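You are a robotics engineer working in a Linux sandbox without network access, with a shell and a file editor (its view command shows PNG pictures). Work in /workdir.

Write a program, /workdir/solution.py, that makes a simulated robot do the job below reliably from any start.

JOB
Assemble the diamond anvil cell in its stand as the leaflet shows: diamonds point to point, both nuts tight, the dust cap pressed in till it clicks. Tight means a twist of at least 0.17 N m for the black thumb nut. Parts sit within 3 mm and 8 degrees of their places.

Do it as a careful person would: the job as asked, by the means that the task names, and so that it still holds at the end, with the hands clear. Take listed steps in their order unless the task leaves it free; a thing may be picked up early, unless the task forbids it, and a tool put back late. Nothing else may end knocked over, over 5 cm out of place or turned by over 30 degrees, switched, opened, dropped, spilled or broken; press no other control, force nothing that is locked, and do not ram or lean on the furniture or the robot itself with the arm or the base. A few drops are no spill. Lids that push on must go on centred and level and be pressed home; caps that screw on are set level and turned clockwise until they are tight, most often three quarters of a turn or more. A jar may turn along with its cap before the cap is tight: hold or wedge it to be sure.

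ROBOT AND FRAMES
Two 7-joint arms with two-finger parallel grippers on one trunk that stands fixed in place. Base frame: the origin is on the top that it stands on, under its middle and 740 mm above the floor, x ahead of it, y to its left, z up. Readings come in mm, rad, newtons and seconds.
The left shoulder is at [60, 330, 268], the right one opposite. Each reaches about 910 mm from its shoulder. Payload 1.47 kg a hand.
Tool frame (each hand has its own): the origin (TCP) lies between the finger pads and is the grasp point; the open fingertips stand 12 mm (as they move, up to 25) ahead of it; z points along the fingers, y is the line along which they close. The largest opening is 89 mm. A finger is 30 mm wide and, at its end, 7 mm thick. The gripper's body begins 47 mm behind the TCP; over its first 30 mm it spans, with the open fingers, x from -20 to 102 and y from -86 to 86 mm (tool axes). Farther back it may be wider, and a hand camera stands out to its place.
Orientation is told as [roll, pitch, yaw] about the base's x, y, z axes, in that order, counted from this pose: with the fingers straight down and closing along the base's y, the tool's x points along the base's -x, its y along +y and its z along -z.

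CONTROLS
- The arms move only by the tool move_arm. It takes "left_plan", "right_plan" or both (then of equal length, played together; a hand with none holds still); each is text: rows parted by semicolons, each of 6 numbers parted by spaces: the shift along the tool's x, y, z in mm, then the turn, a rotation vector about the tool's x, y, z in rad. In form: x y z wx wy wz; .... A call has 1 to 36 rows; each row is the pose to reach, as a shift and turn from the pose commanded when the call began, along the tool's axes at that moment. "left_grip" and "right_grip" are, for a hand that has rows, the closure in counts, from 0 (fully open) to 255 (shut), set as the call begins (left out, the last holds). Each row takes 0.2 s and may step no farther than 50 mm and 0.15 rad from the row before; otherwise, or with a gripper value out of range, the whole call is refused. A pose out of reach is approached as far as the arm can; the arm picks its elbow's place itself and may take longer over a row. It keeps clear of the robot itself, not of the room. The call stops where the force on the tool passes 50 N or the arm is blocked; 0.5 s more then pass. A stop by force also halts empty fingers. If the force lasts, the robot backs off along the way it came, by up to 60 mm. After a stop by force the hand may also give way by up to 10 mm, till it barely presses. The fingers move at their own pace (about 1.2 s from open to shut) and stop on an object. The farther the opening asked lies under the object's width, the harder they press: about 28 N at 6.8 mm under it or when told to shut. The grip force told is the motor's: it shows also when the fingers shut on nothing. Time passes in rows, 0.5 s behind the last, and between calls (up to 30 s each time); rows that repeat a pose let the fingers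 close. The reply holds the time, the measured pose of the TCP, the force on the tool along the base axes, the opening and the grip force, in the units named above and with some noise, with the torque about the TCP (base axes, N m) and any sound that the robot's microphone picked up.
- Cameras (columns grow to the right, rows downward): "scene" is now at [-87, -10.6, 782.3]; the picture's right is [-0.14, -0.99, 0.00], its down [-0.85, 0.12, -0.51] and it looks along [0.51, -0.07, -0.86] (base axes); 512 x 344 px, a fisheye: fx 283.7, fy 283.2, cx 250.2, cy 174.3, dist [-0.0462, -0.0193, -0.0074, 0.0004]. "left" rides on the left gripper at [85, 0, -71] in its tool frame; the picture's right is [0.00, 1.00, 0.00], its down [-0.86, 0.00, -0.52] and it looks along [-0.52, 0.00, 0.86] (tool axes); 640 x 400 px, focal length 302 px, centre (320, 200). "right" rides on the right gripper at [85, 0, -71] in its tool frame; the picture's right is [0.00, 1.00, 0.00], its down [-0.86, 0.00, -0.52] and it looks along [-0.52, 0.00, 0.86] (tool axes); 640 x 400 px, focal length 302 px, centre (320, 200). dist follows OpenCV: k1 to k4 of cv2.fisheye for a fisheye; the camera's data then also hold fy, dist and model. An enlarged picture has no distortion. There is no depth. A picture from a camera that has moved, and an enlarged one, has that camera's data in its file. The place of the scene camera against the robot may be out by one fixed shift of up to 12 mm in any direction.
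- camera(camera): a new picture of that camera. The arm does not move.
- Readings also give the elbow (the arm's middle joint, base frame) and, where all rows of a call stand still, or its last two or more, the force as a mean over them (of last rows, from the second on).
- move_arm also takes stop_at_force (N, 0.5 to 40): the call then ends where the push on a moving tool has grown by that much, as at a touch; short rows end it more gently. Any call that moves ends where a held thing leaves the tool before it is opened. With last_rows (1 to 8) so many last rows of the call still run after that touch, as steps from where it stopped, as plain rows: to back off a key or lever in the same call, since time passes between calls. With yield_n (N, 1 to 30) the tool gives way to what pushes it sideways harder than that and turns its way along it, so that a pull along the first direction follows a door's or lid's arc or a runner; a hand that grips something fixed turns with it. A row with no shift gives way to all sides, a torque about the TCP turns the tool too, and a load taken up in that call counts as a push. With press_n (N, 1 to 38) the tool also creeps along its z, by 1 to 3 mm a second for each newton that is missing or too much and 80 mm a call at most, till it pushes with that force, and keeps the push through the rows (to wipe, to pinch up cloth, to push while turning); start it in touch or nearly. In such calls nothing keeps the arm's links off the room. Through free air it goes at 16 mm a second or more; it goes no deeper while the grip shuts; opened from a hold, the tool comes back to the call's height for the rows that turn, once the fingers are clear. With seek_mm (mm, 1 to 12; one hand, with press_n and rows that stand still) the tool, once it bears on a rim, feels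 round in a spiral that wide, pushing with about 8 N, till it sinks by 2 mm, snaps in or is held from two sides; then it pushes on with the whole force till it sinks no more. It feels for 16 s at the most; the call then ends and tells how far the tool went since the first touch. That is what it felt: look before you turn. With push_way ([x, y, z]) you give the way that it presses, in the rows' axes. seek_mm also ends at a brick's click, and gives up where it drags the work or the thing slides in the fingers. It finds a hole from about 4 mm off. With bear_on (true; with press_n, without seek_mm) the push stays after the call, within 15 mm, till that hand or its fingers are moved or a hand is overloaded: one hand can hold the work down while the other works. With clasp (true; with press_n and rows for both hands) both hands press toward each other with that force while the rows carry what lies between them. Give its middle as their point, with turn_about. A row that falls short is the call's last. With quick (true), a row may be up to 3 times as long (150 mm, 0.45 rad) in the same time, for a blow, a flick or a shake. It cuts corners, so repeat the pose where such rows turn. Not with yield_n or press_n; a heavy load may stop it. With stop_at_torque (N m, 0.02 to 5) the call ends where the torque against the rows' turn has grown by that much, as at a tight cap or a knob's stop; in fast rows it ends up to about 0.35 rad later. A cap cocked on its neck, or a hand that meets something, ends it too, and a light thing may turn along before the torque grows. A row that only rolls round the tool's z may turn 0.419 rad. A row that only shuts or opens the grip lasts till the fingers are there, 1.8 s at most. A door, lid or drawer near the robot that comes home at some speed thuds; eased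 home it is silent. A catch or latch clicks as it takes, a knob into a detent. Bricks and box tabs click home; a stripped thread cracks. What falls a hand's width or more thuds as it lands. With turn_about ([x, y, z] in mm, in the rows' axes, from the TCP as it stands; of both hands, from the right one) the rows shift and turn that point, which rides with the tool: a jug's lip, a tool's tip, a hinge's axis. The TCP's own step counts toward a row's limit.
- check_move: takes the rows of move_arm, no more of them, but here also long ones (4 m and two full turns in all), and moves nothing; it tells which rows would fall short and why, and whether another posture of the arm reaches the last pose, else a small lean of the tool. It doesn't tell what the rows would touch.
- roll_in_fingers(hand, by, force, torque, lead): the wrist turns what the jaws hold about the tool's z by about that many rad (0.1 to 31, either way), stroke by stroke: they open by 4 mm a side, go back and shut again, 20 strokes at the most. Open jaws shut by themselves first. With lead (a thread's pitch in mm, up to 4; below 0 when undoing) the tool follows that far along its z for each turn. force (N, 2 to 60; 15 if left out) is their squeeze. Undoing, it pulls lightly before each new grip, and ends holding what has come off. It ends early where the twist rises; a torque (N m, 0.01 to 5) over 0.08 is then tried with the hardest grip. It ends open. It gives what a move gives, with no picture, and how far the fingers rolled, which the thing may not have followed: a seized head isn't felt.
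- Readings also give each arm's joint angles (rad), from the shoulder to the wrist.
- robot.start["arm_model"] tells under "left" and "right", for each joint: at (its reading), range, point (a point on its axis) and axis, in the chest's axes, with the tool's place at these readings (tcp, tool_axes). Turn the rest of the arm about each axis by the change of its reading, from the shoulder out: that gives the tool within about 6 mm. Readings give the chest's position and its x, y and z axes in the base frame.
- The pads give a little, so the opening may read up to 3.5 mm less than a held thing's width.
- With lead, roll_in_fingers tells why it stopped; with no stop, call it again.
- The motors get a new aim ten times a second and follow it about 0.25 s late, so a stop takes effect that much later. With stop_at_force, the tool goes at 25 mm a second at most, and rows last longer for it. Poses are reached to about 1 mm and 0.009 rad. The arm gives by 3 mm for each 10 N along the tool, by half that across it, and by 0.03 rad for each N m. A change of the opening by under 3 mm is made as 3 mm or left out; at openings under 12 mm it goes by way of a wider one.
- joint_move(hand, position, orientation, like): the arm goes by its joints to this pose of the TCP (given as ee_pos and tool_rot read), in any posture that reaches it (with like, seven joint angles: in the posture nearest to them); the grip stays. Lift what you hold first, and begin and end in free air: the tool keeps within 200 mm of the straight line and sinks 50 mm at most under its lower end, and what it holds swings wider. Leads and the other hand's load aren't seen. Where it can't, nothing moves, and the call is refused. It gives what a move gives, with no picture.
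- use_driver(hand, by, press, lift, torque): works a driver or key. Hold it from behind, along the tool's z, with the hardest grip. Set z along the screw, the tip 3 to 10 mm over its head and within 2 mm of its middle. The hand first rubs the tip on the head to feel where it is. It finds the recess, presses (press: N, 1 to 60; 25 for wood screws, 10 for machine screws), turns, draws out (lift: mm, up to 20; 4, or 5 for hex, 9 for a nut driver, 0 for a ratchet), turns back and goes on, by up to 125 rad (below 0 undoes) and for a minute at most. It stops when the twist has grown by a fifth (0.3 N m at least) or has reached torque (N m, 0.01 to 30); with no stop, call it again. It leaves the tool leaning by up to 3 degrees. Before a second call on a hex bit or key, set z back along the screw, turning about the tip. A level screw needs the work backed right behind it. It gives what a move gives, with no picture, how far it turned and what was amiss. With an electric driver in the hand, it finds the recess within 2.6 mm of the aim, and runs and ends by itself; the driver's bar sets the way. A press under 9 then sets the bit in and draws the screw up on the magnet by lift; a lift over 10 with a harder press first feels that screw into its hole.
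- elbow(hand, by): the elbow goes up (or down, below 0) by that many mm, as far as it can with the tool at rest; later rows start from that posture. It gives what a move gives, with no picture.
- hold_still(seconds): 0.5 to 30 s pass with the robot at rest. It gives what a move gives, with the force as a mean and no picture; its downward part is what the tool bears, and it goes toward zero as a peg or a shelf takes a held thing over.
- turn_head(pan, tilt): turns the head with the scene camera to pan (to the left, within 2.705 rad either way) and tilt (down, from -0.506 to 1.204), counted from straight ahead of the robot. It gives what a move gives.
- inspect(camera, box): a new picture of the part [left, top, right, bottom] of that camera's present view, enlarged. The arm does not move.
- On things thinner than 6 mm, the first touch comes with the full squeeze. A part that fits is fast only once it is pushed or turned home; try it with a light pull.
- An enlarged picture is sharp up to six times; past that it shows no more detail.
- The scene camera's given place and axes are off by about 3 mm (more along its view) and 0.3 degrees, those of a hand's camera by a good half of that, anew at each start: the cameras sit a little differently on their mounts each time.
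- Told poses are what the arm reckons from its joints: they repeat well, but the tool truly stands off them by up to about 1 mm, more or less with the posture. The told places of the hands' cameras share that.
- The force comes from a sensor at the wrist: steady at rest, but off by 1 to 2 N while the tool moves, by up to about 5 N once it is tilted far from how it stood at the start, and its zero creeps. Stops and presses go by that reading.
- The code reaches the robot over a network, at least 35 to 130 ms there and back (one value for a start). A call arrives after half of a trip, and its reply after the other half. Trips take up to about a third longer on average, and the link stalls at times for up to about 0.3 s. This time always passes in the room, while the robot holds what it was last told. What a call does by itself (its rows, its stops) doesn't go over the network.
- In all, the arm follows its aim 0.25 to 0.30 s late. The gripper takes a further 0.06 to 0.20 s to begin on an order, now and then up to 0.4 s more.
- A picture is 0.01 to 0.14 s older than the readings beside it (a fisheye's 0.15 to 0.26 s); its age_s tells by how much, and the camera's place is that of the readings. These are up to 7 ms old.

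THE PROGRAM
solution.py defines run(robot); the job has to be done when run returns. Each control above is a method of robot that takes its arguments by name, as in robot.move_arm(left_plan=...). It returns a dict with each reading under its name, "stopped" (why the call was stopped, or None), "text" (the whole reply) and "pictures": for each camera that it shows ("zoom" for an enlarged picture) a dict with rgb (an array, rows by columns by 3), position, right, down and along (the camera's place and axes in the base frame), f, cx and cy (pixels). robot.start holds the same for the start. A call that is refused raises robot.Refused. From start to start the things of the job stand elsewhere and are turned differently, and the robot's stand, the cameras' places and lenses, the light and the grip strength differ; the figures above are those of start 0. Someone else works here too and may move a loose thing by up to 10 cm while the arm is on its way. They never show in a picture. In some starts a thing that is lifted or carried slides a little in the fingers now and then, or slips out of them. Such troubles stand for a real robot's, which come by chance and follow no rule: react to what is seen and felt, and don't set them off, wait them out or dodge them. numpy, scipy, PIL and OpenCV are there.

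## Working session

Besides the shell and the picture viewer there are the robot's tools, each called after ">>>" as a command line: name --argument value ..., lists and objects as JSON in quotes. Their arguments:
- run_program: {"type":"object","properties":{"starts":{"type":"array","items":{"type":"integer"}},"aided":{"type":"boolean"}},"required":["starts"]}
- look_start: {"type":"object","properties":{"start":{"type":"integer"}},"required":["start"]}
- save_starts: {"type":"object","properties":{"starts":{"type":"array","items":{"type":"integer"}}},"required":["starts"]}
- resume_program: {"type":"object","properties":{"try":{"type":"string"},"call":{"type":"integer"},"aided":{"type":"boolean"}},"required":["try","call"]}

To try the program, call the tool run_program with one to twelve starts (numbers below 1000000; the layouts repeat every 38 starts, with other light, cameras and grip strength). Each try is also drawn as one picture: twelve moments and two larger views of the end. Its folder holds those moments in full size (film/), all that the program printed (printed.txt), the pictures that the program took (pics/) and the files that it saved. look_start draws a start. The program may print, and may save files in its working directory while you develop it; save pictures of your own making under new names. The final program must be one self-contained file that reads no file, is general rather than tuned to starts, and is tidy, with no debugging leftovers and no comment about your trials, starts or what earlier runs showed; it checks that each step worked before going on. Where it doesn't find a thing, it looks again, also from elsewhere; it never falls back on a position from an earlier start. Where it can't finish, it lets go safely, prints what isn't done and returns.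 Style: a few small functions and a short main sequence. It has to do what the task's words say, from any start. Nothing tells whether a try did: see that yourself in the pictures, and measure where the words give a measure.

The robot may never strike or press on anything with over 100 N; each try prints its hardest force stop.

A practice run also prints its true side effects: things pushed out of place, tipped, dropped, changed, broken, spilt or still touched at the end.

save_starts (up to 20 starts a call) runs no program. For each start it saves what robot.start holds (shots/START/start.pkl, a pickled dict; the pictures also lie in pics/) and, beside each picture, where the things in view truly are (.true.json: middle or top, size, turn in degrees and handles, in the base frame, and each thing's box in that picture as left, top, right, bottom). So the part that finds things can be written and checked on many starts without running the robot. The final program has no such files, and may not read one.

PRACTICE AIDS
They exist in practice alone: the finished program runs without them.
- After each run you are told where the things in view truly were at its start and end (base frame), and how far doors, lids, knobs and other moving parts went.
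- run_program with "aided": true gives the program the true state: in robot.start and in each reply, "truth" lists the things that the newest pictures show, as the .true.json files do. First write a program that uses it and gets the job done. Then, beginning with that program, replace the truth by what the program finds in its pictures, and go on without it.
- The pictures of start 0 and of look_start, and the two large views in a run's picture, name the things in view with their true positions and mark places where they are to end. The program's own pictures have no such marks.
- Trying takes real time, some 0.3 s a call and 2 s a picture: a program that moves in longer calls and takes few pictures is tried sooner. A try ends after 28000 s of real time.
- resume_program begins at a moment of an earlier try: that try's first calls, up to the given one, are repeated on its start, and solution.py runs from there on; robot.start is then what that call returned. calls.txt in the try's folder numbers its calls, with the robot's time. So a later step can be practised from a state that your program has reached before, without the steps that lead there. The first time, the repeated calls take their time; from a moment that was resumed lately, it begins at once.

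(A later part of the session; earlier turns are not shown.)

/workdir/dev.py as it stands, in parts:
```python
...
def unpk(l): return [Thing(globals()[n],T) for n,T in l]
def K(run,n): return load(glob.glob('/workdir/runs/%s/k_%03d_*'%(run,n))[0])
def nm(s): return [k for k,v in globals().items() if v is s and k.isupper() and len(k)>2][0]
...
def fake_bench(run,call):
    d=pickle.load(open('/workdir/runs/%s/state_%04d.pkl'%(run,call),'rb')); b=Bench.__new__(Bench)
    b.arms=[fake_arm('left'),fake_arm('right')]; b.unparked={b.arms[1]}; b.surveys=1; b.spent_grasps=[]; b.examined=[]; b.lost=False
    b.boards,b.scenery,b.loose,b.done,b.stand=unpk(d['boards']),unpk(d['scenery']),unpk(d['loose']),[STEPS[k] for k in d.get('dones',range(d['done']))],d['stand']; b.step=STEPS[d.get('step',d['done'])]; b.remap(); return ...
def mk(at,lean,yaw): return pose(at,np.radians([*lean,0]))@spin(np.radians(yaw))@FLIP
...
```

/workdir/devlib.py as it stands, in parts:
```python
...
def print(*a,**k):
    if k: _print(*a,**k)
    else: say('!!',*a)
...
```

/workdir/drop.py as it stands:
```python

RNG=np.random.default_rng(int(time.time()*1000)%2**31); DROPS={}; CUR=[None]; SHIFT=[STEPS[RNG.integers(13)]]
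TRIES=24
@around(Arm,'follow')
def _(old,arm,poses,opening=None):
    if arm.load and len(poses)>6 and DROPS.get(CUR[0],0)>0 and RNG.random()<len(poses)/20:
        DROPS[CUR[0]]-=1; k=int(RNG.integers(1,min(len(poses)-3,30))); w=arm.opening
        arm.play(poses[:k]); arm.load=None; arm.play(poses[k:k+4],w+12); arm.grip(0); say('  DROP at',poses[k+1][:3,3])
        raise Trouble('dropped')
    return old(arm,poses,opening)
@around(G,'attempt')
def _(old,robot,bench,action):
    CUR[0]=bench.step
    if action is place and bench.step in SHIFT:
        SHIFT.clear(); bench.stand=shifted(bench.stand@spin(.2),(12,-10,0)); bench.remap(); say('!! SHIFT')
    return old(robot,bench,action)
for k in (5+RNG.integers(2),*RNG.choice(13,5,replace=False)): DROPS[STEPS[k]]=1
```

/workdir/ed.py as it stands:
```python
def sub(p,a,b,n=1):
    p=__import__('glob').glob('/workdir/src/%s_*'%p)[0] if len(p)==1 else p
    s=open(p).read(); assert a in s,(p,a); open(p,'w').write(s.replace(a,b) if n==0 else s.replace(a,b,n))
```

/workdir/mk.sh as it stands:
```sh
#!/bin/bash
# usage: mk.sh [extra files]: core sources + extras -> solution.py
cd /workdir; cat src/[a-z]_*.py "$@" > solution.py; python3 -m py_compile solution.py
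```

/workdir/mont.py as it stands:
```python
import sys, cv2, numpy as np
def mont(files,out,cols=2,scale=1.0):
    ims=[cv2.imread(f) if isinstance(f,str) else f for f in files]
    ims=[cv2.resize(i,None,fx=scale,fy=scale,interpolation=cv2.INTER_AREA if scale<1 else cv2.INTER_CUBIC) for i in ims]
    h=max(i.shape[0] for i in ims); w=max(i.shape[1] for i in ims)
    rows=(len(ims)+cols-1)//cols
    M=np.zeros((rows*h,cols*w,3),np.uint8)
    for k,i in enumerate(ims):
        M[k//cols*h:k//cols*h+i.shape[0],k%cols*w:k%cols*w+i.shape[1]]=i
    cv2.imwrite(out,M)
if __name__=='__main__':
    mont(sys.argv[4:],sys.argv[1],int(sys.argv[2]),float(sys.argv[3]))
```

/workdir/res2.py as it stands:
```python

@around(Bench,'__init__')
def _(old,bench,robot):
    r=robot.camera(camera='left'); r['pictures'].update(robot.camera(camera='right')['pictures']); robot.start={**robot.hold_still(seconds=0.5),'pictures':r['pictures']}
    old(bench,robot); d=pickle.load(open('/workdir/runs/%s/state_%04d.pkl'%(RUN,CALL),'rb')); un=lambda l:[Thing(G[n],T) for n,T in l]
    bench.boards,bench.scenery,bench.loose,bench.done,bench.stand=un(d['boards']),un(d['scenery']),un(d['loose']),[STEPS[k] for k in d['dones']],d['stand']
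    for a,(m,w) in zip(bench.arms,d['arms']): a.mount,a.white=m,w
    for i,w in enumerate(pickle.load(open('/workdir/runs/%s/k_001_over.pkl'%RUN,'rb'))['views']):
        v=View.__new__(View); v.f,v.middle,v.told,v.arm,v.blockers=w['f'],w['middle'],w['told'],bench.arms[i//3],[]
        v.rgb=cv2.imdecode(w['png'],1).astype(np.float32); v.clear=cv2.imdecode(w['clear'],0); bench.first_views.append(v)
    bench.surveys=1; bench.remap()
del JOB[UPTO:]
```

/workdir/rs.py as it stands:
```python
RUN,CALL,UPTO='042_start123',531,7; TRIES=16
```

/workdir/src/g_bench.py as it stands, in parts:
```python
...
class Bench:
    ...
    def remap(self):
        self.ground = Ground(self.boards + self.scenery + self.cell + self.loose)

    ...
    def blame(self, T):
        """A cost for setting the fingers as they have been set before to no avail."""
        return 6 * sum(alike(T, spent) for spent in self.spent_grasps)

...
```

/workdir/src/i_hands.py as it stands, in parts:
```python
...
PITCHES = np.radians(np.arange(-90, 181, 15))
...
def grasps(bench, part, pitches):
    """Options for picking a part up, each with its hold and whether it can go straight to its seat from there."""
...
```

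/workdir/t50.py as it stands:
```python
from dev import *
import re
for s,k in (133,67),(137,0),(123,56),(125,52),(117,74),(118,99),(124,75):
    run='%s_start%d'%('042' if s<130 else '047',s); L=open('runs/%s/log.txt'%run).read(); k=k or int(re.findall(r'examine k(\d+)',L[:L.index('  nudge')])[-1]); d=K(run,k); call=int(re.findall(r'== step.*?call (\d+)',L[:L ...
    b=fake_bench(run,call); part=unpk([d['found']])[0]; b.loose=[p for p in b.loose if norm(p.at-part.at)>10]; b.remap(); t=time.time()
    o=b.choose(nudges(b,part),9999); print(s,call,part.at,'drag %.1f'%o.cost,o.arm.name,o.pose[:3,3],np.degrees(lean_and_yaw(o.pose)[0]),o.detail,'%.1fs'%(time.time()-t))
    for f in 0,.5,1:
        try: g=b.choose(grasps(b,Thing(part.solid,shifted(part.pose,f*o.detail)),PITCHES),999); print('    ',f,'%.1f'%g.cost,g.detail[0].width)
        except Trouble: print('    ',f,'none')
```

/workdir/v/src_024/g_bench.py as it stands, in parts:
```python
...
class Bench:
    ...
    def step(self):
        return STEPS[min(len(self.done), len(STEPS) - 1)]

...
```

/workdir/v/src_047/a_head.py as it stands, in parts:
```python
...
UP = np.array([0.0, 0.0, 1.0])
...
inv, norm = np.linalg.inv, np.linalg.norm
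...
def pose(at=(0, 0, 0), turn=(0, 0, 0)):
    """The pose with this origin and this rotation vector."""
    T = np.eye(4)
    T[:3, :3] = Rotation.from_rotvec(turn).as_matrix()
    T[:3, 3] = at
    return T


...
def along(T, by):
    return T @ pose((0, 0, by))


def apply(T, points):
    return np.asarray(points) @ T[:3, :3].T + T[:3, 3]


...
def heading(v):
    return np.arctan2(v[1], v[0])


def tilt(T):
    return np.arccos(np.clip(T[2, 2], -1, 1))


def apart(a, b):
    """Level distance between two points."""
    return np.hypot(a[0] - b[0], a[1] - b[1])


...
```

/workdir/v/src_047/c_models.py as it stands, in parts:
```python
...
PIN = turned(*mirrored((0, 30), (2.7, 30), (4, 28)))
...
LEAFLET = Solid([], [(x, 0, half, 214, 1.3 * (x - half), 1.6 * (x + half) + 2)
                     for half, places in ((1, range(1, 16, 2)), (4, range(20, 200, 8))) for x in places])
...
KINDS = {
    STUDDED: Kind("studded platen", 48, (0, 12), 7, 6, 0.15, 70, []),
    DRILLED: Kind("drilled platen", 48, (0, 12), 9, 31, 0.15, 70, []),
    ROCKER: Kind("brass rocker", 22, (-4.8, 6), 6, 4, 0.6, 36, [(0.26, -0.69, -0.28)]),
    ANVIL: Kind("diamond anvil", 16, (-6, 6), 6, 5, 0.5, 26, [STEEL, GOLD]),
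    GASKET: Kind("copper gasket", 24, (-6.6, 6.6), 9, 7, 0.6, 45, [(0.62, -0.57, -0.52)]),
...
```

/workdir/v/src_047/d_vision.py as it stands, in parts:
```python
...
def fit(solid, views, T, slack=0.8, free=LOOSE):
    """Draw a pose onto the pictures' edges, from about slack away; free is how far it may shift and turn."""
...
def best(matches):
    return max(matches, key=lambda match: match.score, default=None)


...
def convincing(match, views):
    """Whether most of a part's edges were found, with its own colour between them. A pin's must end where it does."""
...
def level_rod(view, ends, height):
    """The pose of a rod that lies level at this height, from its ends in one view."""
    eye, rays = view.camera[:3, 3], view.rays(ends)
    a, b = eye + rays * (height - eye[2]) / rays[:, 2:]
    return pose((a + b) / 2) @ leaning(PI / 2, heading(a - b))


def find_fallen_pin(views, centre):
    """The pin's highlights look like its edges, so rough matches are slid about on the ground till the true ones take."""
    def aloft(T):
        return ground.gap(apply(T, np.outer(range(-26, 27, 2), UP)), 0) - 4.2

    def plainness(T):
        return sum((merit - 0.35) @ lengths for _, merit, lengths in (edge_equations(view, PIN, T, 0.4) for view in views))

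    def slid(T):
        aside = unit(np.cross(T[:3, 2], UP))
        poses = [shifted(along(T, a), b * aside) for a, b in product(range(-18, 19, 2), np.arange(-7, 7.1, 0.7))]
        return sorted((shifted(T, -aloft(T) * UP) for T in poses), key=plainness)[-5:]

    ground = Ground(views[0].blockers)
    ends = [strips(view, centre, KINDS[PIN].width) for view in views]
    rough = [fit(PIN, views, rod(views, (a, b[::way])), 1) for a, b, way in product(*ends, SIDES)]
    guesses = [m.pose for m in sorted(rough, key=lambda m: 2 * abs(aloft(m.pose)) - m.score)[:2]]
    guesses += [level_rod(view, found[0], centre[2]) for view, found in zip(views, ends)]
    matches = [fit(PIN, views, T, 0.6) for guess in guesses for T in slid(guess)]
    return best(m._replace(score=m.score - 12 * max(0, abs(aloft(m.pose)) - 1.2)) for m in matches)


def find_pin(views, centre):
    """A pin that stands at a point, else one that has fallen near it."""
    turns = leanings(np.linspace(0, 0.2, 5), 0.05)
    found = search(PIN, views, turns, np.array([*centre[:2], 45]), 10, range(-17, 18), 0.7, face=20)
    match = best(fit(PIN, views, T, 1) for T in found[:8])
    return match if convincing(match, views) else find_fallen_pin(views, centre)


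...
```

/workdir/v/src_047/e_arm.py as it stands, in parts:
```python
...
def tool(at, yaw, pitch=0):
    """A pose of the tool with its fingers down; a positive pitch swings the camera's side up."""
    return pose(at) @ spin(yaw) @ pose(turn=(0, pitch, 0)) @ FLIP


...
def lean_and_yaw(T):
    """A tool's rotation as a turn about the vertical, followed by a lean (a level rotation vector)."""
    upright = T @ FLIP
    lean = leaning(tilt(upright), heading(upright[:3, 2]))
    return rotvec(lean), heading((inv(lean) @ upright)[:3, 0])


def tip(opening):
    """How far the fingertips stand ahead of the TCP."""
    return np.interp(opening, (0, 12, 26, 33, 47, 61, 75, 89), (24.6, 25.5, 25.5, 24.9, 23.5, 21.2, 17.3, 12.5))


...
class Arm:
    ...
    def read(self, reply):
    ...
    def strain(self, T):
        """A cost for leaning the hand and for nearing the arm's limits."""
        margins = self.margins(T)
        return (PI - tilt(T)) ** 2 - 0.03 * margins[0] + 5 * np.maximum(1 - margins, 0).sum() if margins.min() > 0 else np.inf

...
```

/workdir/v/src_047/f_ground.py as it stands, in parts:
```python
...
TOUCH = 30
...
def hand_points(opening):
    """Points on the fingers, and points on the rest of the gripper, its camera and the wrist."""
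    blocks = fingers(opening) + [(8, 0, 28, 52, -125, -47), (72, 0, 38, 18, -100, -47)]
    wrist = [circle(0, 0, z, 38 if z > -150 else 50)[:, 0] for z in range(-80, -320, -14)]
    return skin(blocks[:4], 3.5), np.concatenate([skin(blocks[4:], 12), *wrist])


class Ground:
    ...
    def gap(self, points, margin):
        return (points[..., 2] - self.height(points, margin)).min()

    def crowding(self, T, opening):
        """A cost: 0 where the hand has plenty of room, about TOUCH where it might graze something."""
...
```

```bash
cd /workdir && export OMP_NUM_THREADS=1 OPENBLAS_NUM_THREADS=1; cat > t52.py <<'E'
from dev import *
import inspect
true=unpk(K('048_start133',14)['matches'])[1].pose
d=K('048_start133',18); V=d['views']
src=open('src/d_vision.py').read(); src=src[src.index('def find_fallen_pin'):src.index('def find_pin')]
src=src.replace("    return best(m._re","    return locals()\n    return best(m._re"); exec(src)
L=find_fallen_pin(V,d['point']); h=lambda T:'%s h%.1f t%.1f'%(T[:3,3],np.degrees(heading(T[:3,2]))%180,np.degrees(tilt(T)))
m=fit(PIN,V,true,.6); print('true',h(true),L['plainness'](true),m.score,m.share,h(m.pose),L['aloft'](m.pose))
for g in L['guesses']: print('guess',h(g))
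for m in L['rough']: print('rough',h(m.pose),round(m.score),L['aloft'](m.pose))
for v,e in zip(V,L['ends']):
    for x in e: print('level',h(level_rod(v,x,7)))
E
python3 t52.py
```

```text
true [353.49 -43.25   4.11] h66.4 t90.1 101.77341779857142 100.94621782653951 0.8077604294502072 [353.63 -43.35   4.34] h66.6 t89.9 0.11276527741098086
guess [345.04 -53.11  19.53] h65.3 t83.9
guess [345.39 -52.33  18.73] h64.8 t82.8
guess [316.29 -26.12   7.  ] h151.5 t90.0
guess [328.73 -67.8    7.  ] h61.2 t90.0
rough [299.78 -51.96 -50.  ] h11.7 t38.0 0 -100.96225834917561
rough [290.14 -55.44 -67.17] h8.3 t44.8 3 -107.81124558560164
rough [324.31 -30.73   5.85] h39.8 t30.4 -2 -51.78534024436955
rough [327.15 -30.02  10.8 ] h47.6 t148.7 -3 -46.61003531241733
rough [374.13 -43.68  28.81] h32.2 t31.8 -31 2.5058810829239304
rough [374.62 -42.87  30.43] h32.3 t148.8 -34 3.987894799593593
rough [345.04 -53.11  19.53] h65.3 t83.9 63 12.584997640263698
rough [345.39 -52.33  18.73] h64.8 t82.8 30 11.277542199361712
rough [351.66 -30.44  50.9 ] h72.5 t36.7 -7 17.472130242976984
rough [351.68 -32.03  49.24] h74.5 t142.1 -7 23.8754655683717
rough [363.13 -20.66  -1.27] h125.5 t8.6 -15 -31.175293768964227
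rough [361.8  -21.93  -1.45] h69.3 t116.6 -19 -17.274259573928443
rough [300.46 -59.03 -43.14] h32.1 t130.1 0 -82.65557871196111
rough [303.85 -56.92 -39.73] h32.5 t49.9 0 -83.09013118924629
rough [328.77 -28.72  13.01] h51.5 t29.5 3 -44.83020866758482
rough [327.94 -30.47  11.77] h54.8 t147.1 1 -43.593218738709325
rough [365.71 -24.94   7.37] h46.4 t37.5 -26 -17.44504628289929
rough [365.05 -25.02   6.32] h41.2 t143.6 -20 -18.810501784363293
level [316.29 -26.12   7.  ] h151.5 t90.0
level [351.89 -42.56   7.  ] h66.2 t90.0
level [323.42 -32.72   7.  ] h10.7 t90.0
level [328.73 -67.8    7.  ] h61.2 t90.0
level [323.34 -25.26   7.  ] h115.2 t90.0
level [367.42 -10.15   7.  ] h85.2 t90.0
```

```bash
cd /workdir && export OMP_NUM_THREADS=1 OPENBLAS_NUM_THREADS=1; python3 - <<'E'
from ed import sub
sub('d',"guesses += [level_rod(view, found[0], centre[2]) for view, found in zip(views, ends)]","guesses += [level_rod(view, strip, centre[2]) for view, found in zip(views, ends) for strip in found]")
sub('i','''        for pitch, aside in product((0, 0.2, -0.2), (0, 4.5, -4.5)):
            T = tool(middle + 5 * UP if part.solid is PIN else behind, yaw, pitch) @ pose((0, aside, -tip(0)))''','''        for pitch in 0, 0.2, -0.2:
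            T = along(tool(middle + 5 * UP if part.solid is PIN else behind, yaw, pitch), -tip(0))''')
sub('i','cost + cramped + abs(aside) + bench.blame(T)','cost + cramped + 20 * abs(pitch) + bench.blame(T)')
sub('i','product((0, 6, -6, 11, -11), (0, 1.5, 3)','product((0, 6, -6, 11, -11, 13.5, -13.5), (0, 1.5, 3)')
sub('i','4 - deep + 0.05 * abs(across))','4 - deep + (across / 10) ** 4)')
E
cat > t53.py <<'E'
from dev import *
import re,random
C=[]
for f in sorted(glob.glob('runs/04[278]_start*/log.txt')):
    for l in open(f):
        m=re.match(r'  examine k(\d+) .*-> (\w+).*\| PIN:\S+x PIN:(\S+)',l)
        if m: C.append((f.split('/')[1],int(m[1]),m[2],m[3]))
random.seed(1); random.shuffle(C); n=0; T0=time.time(); st={}
for run,k,res,old in C[int(sys.argv[1])::2]:
    if time.time()-T0>520: break
    d=K(run,k); V=d['views']; m=find_fallen_pin(V,d['point']); ok=convincing(m,V)
    P=[t for t in d['truth'] if t['name']=='guide pin']
    e=min([norm(m.pose[:3,3]-t['centre']) for t in P],default=99); near=any(t['tilt']>20 and t['tilt']<160 and apart(t['centre'],d['point'])<28 for t in P)
    key=(near,not old.endswith('x'),bool(ok),bool(e<3)); st[key]=st.get(key,0)+1
    if ok==old.endswith('x') or ok and e>3 or near and not ok: print(run,k,old,'->','%.0f/%.2f'%(m.score,m.share),ok,'err %.1f'%e,near,flush=True)
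print(len(C),'near,old,new,right',st)
E
python3 t53.py 0 > v/o0 & python3 t53.py 1 > v/o1; wait; cat v/o0 v/o1
```

```text
042_start124 97 80/0.68 -> 80/0.68 True err 210.6 False
048_start133 18 55/0.60x -> 101/0.81 True err 0.8 True
391 near,old,new,right {(False, False, False, False): 26, (False, True, True, False): 1, (True, True, True, True): 13, (False, True, True, True): 1, (True, False, True, True): 1}
042_start124 122 72/0.65 -> 72/0.65 True err 4.0 True
042_start124 60 88/0.70x -> 88/0.70 False err 0.5 True
042_start124 144 74/0.66 -> 74/0.66 True err 3.8 True
391 near,old,new,right {(False, False, False, False): 24, (True, True, True, True): 14, (True, True, True, False): 2, (True, False, False, True): 1}
```

```bash
cd /workdir && export OMP_NUM_THREADS=1 OPENBLAS_NUM_THREADS=1; grep -E 'examine k(97|60|122) ' runs/042_start124/log.txt | cut -c1-150; ./mk.sh && python3 smoke.py && python3 t50.py;  echo "RUN,CALL,UPTO='047_start133',541,7; TRIES=16" > rs.py; ./mk.sh devlib.py rs.py res2.py
```

```text
  examine k60 [ 481.3 -120.2    4.4] -> None | PIN:18/0.44x PIN:88/0.70x PIN:88/0.70x PIN:56/0.57x
  examine k97 [234 136  15] -> PIN [226.2 133.6  12.3] t91 h85 err [-57.8 198.6 -39.7] true t0 | PIN:16/0.45x PIN:80/0.68
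  examine k122 [ 472 -122    7] -> PIN [ 484.  -122.6    3.9] t90 h-94 err [ 4.   0.4 -0.1] true t90 | PIN:-11/0.30x PIN:72/0.65
long lines [] 1573
done 13 3 44s
133 647 [359.95 -45.36   4.09] drag 24.0 right [359.95 -45.36  33.69] [-0.  0.  0.] [33.23 34.64  0.  ] 0.2s
     0 38.0 8
     0.5 16.9 8
     1 16.1 8
137 631 [497.85 -58.31   4.39] drag 12.0 right [495.34 -54.12  33.5 ] [-9.83 -5.89  0.  ] [-24.69  41.16   0.  ] 0.2s
     0 39.8 60.0
     0.5 18.9 8
     1 12.7 8
123 531 [316.13   4.83   4.03] drag 27.7 right [316.13   4.83  33.63] [0. 0. 0.] [-23.95   1.55   0.  ] 0.3s
     0 39.5 8
     0.5 40.5 8
     1 28.6 8
125 435 [399.76 -56.73   4.09] drag 79.5 right [397.79 -52.26  33.2 ] [-10.48  -4.64   0.  ] [-19.42  43.9    0.  ] 0.1s
     0 36.7 60.0
     0.5 36.0 60.0
     1 17.8 8
117 637 [280.27  48.56   4.  ] drag 8.1 left [261.44 -12.51  32.57] [0. 0. 0.] [ 7.08 22.93  0.  ] 0.3s
     0 37.8 48
     0.5 33.1 48
     1 32.9 48
118 905 [274.51 -21.93   0.66] drag 14.1 right [211.51 -22.99  29.26] [0. 0. 0.] [24.   0.4  0. ] 0.2s
     0 none
     0.5 44.5 48
     1 38.3 48
124 656 [ 479.12 -119.83    4.35] drag 112.3 left [ 474.74 -122.     33.46] [  5.1  -10.26   0.  ] [-42.99 -21.35   0.  ] 0.1s
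     0 33.3 60.0
     0.5 28.2 8
     1 12.8 8
```

>>> resume_program --try "047_start133" --call 541 --aided true

```text
start 133: the program ran to its end; ended at 1480 s after 211 calls; force stops 0; side effects: none; picture: runs/049_start133/film.png
truly, at the start (base frame, mm): blue loading stand middle [279.0, -23.0, 13.0], turned -28.0 degrees; diamond anvil middle [287.0, -130.0, 8.0], turned 8.0 degrees; studded platen middle [339.0, 140.0, 46.0], turned 109.0 degrees; drilled platen middle [215.0, 169.0, 14.0], turned -17.0 degrees; diamond anvil middle [274.0, -218.0, 18.0], turned 89.0 degrees; guide pin middle [331.0, -172.0, 38.0], turned 89.0 degrees; blue spring stack middle [373.0, -336.0, 7.0], turned -95.0 degrees; guide pin middle [330.0, -220.0, 38.0], turned 89.0 degrees; blue spring stack middle [276.0, -354.0, 5.0], turned -17.0 degrees; black thumb nut middle [297.0, -172.0, 16.0], turned 126.0 degrees; black thumb nut middle [280.0, -276.0, 16.0], turned 108.0 degrees; anvil cell leaflet middle [542.0, -23.0, 133.0], turned -91.0 degrees; anvil board middle [266.0, -242.0, 11.0], turned -91.0 degrees; lint-free cloth middle [286.0, -566.0, 111.0], its own corners [[379.0, -632.0, 111.0], [352.0, -477.0, 112.0], [197.0, -502.0, 113.0], [224.0, -657.0, 111.0]], 100% lying open; platen board middle [270.0, 147.0, 4.0], turned -87.0 degrees; sponge middle [479.0, -572.0, 126.0]
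truly, at the end (base frame, mm): blue loading stand middle [279.0, -24.0, 13.0], turned -28.0 degrees; brass rocker middle [279.0, -23.0, 33.0], turned 152.0 degrees; studded platen middle [279.0, -24.0, 57.0], turned 152.0 degrees; drilled platen middle [215.0, 169.0, 14.0], turned -17.0 degrees; diamond anvil middle [279.0, -23.0, 61.0], turned -96.0 degrees; copper gasket ring middle [279.0, -23.0, 52.0], turned -24.0 degrees; guide pin middle [302.0, -17.0, 52.0], turned 118.0 degrees; blue spring stack middle [373.0, -336.0, 7.0], turned -95.0 degrees; guide pin middle [257.0, -30.0, 52.0], turned 154.0 degrees; blue spring stack middle [276.0, -354.0, 5.0], turned -17.0 degrees; black thumb nut middle [297.0, -172.0, 16.0], turned 126.0 degrees; black thumb nut middle [280.0, -276.0, 16.0], turned 108.0 degrees; red dust cap middle [211.0, -379.0, 9.0], turned -103.0 degrees; lint-free cloth middle [286.0, -566.0, 111.0], its own corners [[379.0, -632.0, 111.0], [352.0, -477.0, 112.0], [197.0, -502.0, 113.0], [224.0, -657.0, 111.0]], 100% lying open; sponge middle [479.0, -572.0, 126.0]; blue lab t-shirt middle [466.0, 367.0, 48.0], its own corners (two of the hem, then the upper outer ends) [[460.0, 461.0, 8.0], [485.0, 356.0, 6.0], [338.0, 450.0, 16.0], [527.0, 435.0, 5.0]], the middle of its top edge [431.0, 257.0, 8.0], 12% lying open
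```

```bash
cd /workdir; grep -E 'nudge|take_hold|^!!|set_down|> PIN \[|force.: 15' runs/049_start133/log.txt | cut -c1-130
```

```text
  examine k3 [360.  -45.    4.1] -> PIN [359.9 -45.    4.1] t90 h-104 err [-0.1  1.   0.1] true t90 | PIN:-5/0.32x PIN:134/0.92 PI
    take_hold right cost 38.0 [357.7 -76.3  24.1] lean [46.9  0.6] yaw -110  hold phi 45 at [ 7.3  0.  36.5] w8 direct True 2s
!! guide pin: the fingers did not get down to it
  examine k6 [360 -54   7] -> PIN [359.9 -45.1   4. ] t90 h-104 err [-0.1  0.9 -0. ] true t90 | PIN:3/0.37x PIN:132/0.90
  examine k8 [359.9 -45.1   4. ] -> PIN [359.9 -44.9   4.5] t90 h-104 err [-0.1  1.1  0.5] true t90 | PIN:2/0.36x PIN:135/0.91 PIN
    take_hold right cost 39.8 [354.8 -83.   20.3] lean [32.7  6. ] yaw -108  hold phi 60 at [24.9  0.  33.2] w8 direct True 2s
!! guide pin: the fingers did not get down to it
  examine k11 [360 -56   7] -> PIN [359.9 -45.    4.4] t90 h-104 err [-0.1  1.   0.4] true t90 | PIN:-12/0.29x PIN:115/0.82
  examine k13 [359.9 -45.    4.4] -> PIN [359.8 -45.1   4.2] t90 h-104 err [-0.2  0.9  0.2] true t90 | PIN:-2/0.34x PIN:119/0.84 P
    nudge right cost 54.0 [359.8 -45.1  33.8] lean [-0.  0.] yaw -134  0s
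      #138 move_arm {'stop_at_force': 15} [393.2, -10.8, 34.1] F [-0.4, 0.5, 0.6] w 0.0 {}
  examine k14 [384.7 -19.    4.2] -> PIN [362.4 -45.4   4.6] t90 h-104 err [0.4 0.6 0.6] true t90 | PIN:-7/0.31x PIN:100/0.76 PIN:
    take_hold right cost 37.8 [354.1 -78.8  28.8] lean [ 43.7 -10.8] yaw -104  hold phi 45 at [ 7.3  0.  41.5] w8 direct True 3s
  examine k17 [301.4 -16.7  52. ] -> PIN [301.2 -16.7  52.1] t0 h-133 err [-0.8  0.3  0.1] true t180 | PIN:69/0.80 PIN:69/0.80 PIN
  examine k18 [ 330.2 -218.9   38.2] -> PIN [ 330.2 -219.    38. ] t0 h0 err [0.2 1.  0. ] true t0 | PIN:81/0.91 PIN:81/0.91 PIN:8
    take_hold right cost -0.2 [ 330.2 -219.    81.2] lean [0. 0.] yaw -153  hold phi 0 at [ 0.   0.  43.2] w8 direct True 1s
  examine k21 [256.8 -29.7  52.2] -> PIN [256.9 -30.   52.3] t0 h0 err [-0.1  0.   0.3] true t0 | PIN:60/0.75 PIN:60/0.75 PIN:59/0
```

```bash
cd /workdir && export OMP_NUM_THREADS=1 OPENBLAS_NUM_THREADS=1; echo high insert costs:; grep -h -E '^    insert' runs/0{38,41,42,47}_*/log.txt | awk '$4>25' | cut -c1-100 | head; echo 'grasps over 30 and outcome'; for f in runs/0{38,41,47}_*/log.txt; do grep -A3 -E '^    take_hold' $f | awk -v f=$f '/take_hold/{c=$4; l=$0; n=NR; bad=0} /did not/{bad=1} NR==n+3&&c>30&&l~/direct True/{print substr(f,6,12),c,substr(l,index(l,"hold phi")),bad?"FAIL":"ok"}'; done | cut -c1-110
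python3 - <<'E'
from ed import sub
sub('i','rolling = (part.solid is PIN) * np.sin(yaw - yaws[0]) ** 2','rolling = (part.solid is PIN) * stroke * np.sin(yaw - yaws[0])')
sub('i','80 * rolling','rolling ** 2 / 4')
sub('f','''        wishes = (tips, 1, 1, 2, TOUCH), (tips, 3, 2, 2, 1.5), (rest, 5, 4, 10, TOUCH), (rest, 14, 15, 10, 1.5)
''','''        wishes = [(tips, 0, -1, 4, TOUCH / 2), (tips, 1, 1, 2, TOUCH), (tips, 3, 2, 2, 1.5),
                  (rest, 5, 4, 10, TOUCH), (rest, 14, 15, 10, 1.5)]
''')
E
python3 t50.py
```

```text
high insert costs:
    insert right cost 32.0 [ 281.5 -116.4  102.8] lean [-9.6 10. ] yaw -122  0s
    insert right cost 38.5 [236.9 -42.2  79.3] lean [25.7 54.2] yaw 155  0s
    insert left cost 40.1 [301.5 -27.8  78.1] lean [ 6.9 59.5] yaw 173  0s
    insert left cost 40.1 [300.7 -28.5  78.2] lean [ 7.3 59.5] yaw 173  0s
grasps over 30 and outcome
047_start133 37.9 hold phi 45 at [ 7.3  0.  36.5] w8 direct True 3s FAIL
047_start133 40.0 hold phi 60 at [19.9  0.  33.2] w8 direct True 3s FAIL
047_start133 44.0 hold phi 45 at [ 7.3  0.  36.5] w8 direct True 3s FAIL
047_start133 45.7 hold phi 75 at [-34.2   0.   27.7] w8 direct True 3s FAIL
047_start133 45.9 hold phi 75 at [-34.2   0.   27.7] w8 direct True 3s FAIL
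047_start133 46.0 hold phi 60 at [19.9  0.  33.2] w8 direct True 3s FAIL
047_start133 50.2 hold phi 45 at [ 7.3  0.  38. ] w8 direct True 2s FAIL
047_start133 51.7 hold phi 75 at [-34.2   0.   27.7] w8 direct True 2s FAIL
047_start137 45.3 hold phi 45 at [ 7.3  0.  41.5] w8 direct True 3s FAIL
047_start137 45.7 hold phi 60 at [19.9  0.  34.7] w8 direct True 3s FAIL
047_start137 51.0 hold phi 45 at [11.3  0.  41.5] w8 direct True 3s FAIL
047_start137 50.6 hold phi 60 at [19.9  0.  33.2] w8 direct True 3s FAIL
133 647 [359.95 -45.36   4.09] drag 48.0 right [359.95 -45.36  33.69] [-0.  0.  0.] [16.61 17.32  0.  ] 0.2s
     0 47.0 8
     0.5 20.6 8
     1 16.9 8
137 631 [497.85 -58.31   4.39] drag 21.3 right [495.34 -54.12  33.5 ] [-9.83 -5.89  0.  ] [-12.34  20.58   0.  ] 0.2s
     0 39.8 60.0
     0.5 27.5 8
     1 18.9 8
123 531 [316.13   4.83   4.03] drag 31.9 right [316.13   4.83  33.63] [0. 0. 0.] [-23.95   1.55   0.  ] 0.4s
     0 50.6 8
     0.5 45.7 8
     1 28.6 8
125 435 [399.76 -56.73   4.09] drag 134.6 right [397.79 -52.26  33.2 ] [-10.48  -4.64   0.  ] [-9.71 21.95  0.  ] 0.1s
     0 36.7 60.0
     0.5 35.9 60.0
     1 36.0 60.0
117 637 [280.27  48.56   4.  ] drag 8.1 left [261.44 -12.51  32.57] [0. 0. 0.] [ 7.08 22.93  0.  ] 0.3s
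     0 52.5 48
     0.5 47.8 48
     1 47.7 48
118 905 [274.51 -21.93   0.66] drag 14.1 right [211.51 -22.99  29.26] [0. 0. 0.] [24.   0.4  0. ] 0.3s
     0 none
     0.5 59.4 48
     1 53.2 48
124 656 [ 479.12 -119.83    4.35] drag 172.2 right [ 476.94 -115.45   33.46] [-10.26  -5.1    0.  ] [-10.68  21.49   0.  ] 0.1s
     0 33.3 60.0
     0.5 30.2 60.0
     1 28.9 60.0
```

```bash
cd /workdir && export OMP_NUM_THREADS=1 OPENBLAS_NUM_THREADS=1; cat > t54.py <<'E'
from dev import *
for run,k,r2,call in ('047_start133',67,'047_start133',647),('048_start133',14,'047_start133',647),('042_start123',56,'042_start123',531):
    d=K(run,k); b=fake_bench(r2,call); part=unpk([d['found']])[0]; b.loose=[p for p in b.loose if norm(p.at-part.at)>10]; b.remap()
    O=sorted(grasps(b,part,PITCHES),key=lambda o:o.cost)
    for o in [o for o in O if o.detail[0].width>50][:3]+O[:2]:
        tips,rest=(apply(o.pose,p) for p in hand_points(round(o.detail[0].width+6))); g=b.ground
        print('%.1f'%o.cost,o.detail[0].width,'hold %.1f'%o.detail[0].cost,o.arm.name,o.pose[:3,3],np.degrees(lean_and_yaw(o.pose)[0])[:2],'yaw %.0f'%np.degrees(lean_and_yaw(o.pose)[1]),'strain %.1f crowd %.1f'%(o.arm.strain(o.pose),g.crowding(o.pose,o.detail[0].width+6)),np.array([g.gap(tips,0),g.gap(tips,1),g.gap(rest,5)]))
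    print([ (nm(t.solid),t.at) for t in b.scenery if t.solid is LEAFLET])
E
python3 t54.py; grep -E '^    insert' runs/0{38,41,42,47}_*/log.txt | awk '$5>25' | cut -c1-60
```

```text
60.4 60.0 hold 7.3 right [373.06 -48.58  25.46] [0. 0.] yaw 166 strain -0.2 crowd 26.3 [ 5.65  5.65 -6.33]
60.5 60.0 hold 5.8 right [373.06 -48.58  23.96] [0. 0.] yaw 166 strain -0.2 crowd 27.9 [ 4.15  4.15 -7.83]
60.8 60.0 hold 4.3 right [373.06 -48.58  22.46] [0. 0.] yaw 166 strain -0.2 crowd 29.1 [ 2.65  2.65 -9.33]
47.0 8 hold 3.4 right [358.83 -76.92  28.14] [46.92  0.58] yaw -110 strain 0.6 crowd 37.9 [-3.15 -3.15 19.02]
49.1 8 hold 3.3 right [357.81 -80.31  27.45] [46.92  0.58] yaw -110 strain 0.6 crowd 40.2 [-3.83 -3.83 18.34]
[('LEAFLET', array([449.05, -16.02,  -0.01]))]
64.7 60.0 hold 4.3 right [365.86 -48.65  22.47] [0. 0.] yaw 156 strain -0.2 crowd 33.0 [  2.67 -15.33  16.28]
65.6 60.0 hold 5.8 right [365.86 -48.65  23.97] [0. 0.] yaw 156 strain -0.2 crowd 33.0 [  4.17 -13.83  17.78]
67.1 60.0 hold 7.3 right [365.86 -48.65  25.47] [0. 0.] yaw 156 strain -0.2 crowd 33.0 [  5.67 -12.33  19.28]
64.7 60.0 hold 4.3 right [365.86 -48.65  22.47] [0. 0.] yaw 156 strain -0.2 crowd 33.0 [  2.67 -15.33  16.28]
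65.6 60.0 hold 5.8 right [365.86 -48.65  23.97] [0. 0.] yaw 156 strain -0.2 crowd 33.0 [  4.17 -13.83  17.78]
[('LEAFLET', array([449.05, -16.02,  -0.01]))]
68.7 60.0 hold 7.3 right [320.46  17.61  25.39] [-0. -0.] yaw -109 strain -0.3 crowd 34.6 [-2.4  -2.4  29.58]
68.7 60.0 hold 5.5 right [319.66  15.25  25.39] [-0. -0.] yaw -109 strain -0.3 crowd 36.5 [ -2.4  -12.42  29.58]
71.0 60.0 hold 7.3 right [320.46  17.61  25.39] [0. 0.] yaw 71 strain 2.1 crowd 34.6 [-2.4  -2.4  29.58]
50.6 8 hold 2.7 right [315.61  -2.    28.79] [18.74  9.67] yaw 163 strain -0.1 crowd 37.0 [-2.38 -3.11 11.87]
54.3 8 hold 0.9 right [285.84  15.08  25.73] [-14.43 -42.62] yaw 161 strain 0.6 crowd 47.8 [-10.89 -10.89   7.18]
[('LEAFLET', array([446.15, -95.89,  -0.01]))]
runs/041_start89/log.txt:    insert right cost 32.0 [ 281.5 
runs/042_start116/log.txt:    insert right cost 38.5 [236.9 
runs/042_start120/log.txt:    insert left cost 40.1 [301.5 -
runs/042_start120/log.txt:    insert left cost 40.1 [300.7 -
```

```bash
cd /workdir && export OMP_NUM_THREADS=1 OPENBLAS_NUM_THREADS=1; cat > t55.py <<'E'
from dev import *
import re
for f in sorted(glob.glob('runs/04[127]_start*/log.txt'))+sorted(glob.glob('runs/038_start*/log.txt')):
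    for l in open(f):
        if m:=re.match(r'== step (\S+) (\S+) call (\d+)',l): call=int(m[3]); nme=m[2]
        m=re.match(r'    (insert|press_home) (\w+) cost (\S+) \[(.*?)\] lean \[(.*?)\] yaw (\S+)',l)
        if m and float(m[3])>12:
            b=fake_bench(f.split('/')[1],call); T=mk([*map(float,m[4].split())],[*map(float,m[5].split())],float(m[6])); w=KINDS[b.step.solid].width+6
            tips,rest=(apply(T,p) for p in hand_points(round(w))); g=b.ground
            print(f[5:17],nme,m[3],'%.1f'%g.crowding(T,w),np.array([g.gap(tips,0),g.gap(tips,1),g.gap(rest,5)]))
E
python3 t55.py
```

```text
041_start54/ CAP 14.7 inf [-12.51 -12.51  29.49]
041_start58/ CAP 14.7 1.5 [11.89 11.89 29.49]
041_start61/ CAP 14.7 inf [-12.51 -12.51  29.49]
041_start63/ CAP 14.7 inf [-12.51 -12.51  29.49]
041_start76/ CAP 14.7 inf [-12.51 -12.51  29.49]
041_start77/ CAP 14.7 inf [-12.51 -12.51  29.49]
041_start78/ CAP 14.8 inf [-12.51 -12.51  29.49]
041_start81/ CAP 14.7 1.3 [ 6.89  6.89 41.09]
041_start83/ CAP 14.7 inf [-12.51 -12.51  29.49]
041_start89/ SPRING 32.0 37.8 [-3.12 -3.12 36.2 ]
041_start89/ CAP 14.7 33.4 [ -1.51 -12.51  29.49]
041_start94/ CAP 14.7 1.3 [11.89  6.89 29.49]
042_start114 CAP 14.7 inf [-12.51 -12.51  29.49]
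042_start115 CAP 14.7 inf [-12.51 -12.51  29.49]
042_start116 PIN 22.7 14.1 [0.45 0.22 7.4 ]
042_start116 PIN 38.5 17.9 [ 3.03 -0.09  7.46]
042_start116 CAP 14.8 33.4 [ -1.51 -12.51  29.49]
042_start117 CAP 14.7 1.3 [ 6.89  6.89 29.49]
042_start119 PIN 19.6 11.1 [3.3  0.41 7.85]
042_start119 PIN 19.7 12.8 [3.17 0.29 7.78]
042_start119 CAP 14.7 1.3 [ 6.89  6.89 41.09]
042_start120 PIN 40.1 42.0 [-3.79 -6.68  6.4 ]
042_start120 PIN 40.1 46.3 [-6.65 -6.89  5.02]
042_start121 CAP 14.7 inf [-12.51 -12.51  29.49]
047_start130 CAP 14.7 inf [-12.51 -12.51  29.49]
047_start132 PIN 12.4 0.3 [14.47 11.25 42.9 ]
047_start132 PIN 12.5 0.0 [14.54 11.33 43.33]
047_start132 CAP 14.7 1.3 [ 6.89  6.89 41.09]
047_start134 CAP 14.7 1.5 [11.89 11.89 29.49]
047_start136 CAP 14.7 1.3 [11.89 11.89 29.49]
047_start137 CAP 14.7 inf [-12.51 -12.51  29.49]
047_start138 CAP 14.7 inf [-12.51 -12.51  29.49]
047_start139 CAP 14.7 inf [-12.51 -12.51  29.49]
047_start140 CAP 14.7 1.3 [11.89 11.89 29.49]
047_start141 PIN 12.5 1.4 [11.5   5.08 42.21]
047_start141 CAP 14.7 1.3 [11.89 11.89 29.49]
038_start40/ CAP 14.8 33.4 [ -1.51 -12.51  29.49]
038_start41/ CAP 14.7 1.3 [ 6.89  6.89 29.49]
038_start42/ CAP 12.9 9.8 [ 0.43  0.43 11.96]
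038_start42/ CAP 14.7 inf [-12.51 -12.51  29.49]
038_start44/ CAP 14.7 1.3 [ 6.89  6.89 41.09]
038_start46/ ROCKER 14.8 9.7 [0.54 0.54 7.57]
038_start46/ CAP 14.7 inf [-12.51 -12.51  29.49]
038_start47/ CAP 14.7 1.3 [ 6.89  6.89 41.09]
038_start48/ CAP 14.7 inf [-12.51 -12.51  29.49]
038_start50/ CAP 14.7 inf [-12.51 -12.51  29.49]
038_start52/ CAP 14.7 33.4 [ -1.51 -12.51  29.49]
038_start53/ CAP 14.7 inf [-12.51 -12.51  29.49]
038_start93/ CAP 14.7 inf [-12.51 -12.51  29.49]
038_start97/ CAP 14.7 1.3 [ 6.89  6.89 29.49]
```

```bash
cd /workdir && export OMP_NUM_THREADS=1 OPENBLAS_NUM_THREADS=1; cp -r src v/src_050; sed -i 's/^TRIES=24/TRIES=30/' drop.py; ./mk.sh && python3 smoke.py && ./mk.sh devlib.py drop.py
```

```text
long lines [] 1574
done 13 3 46s
```

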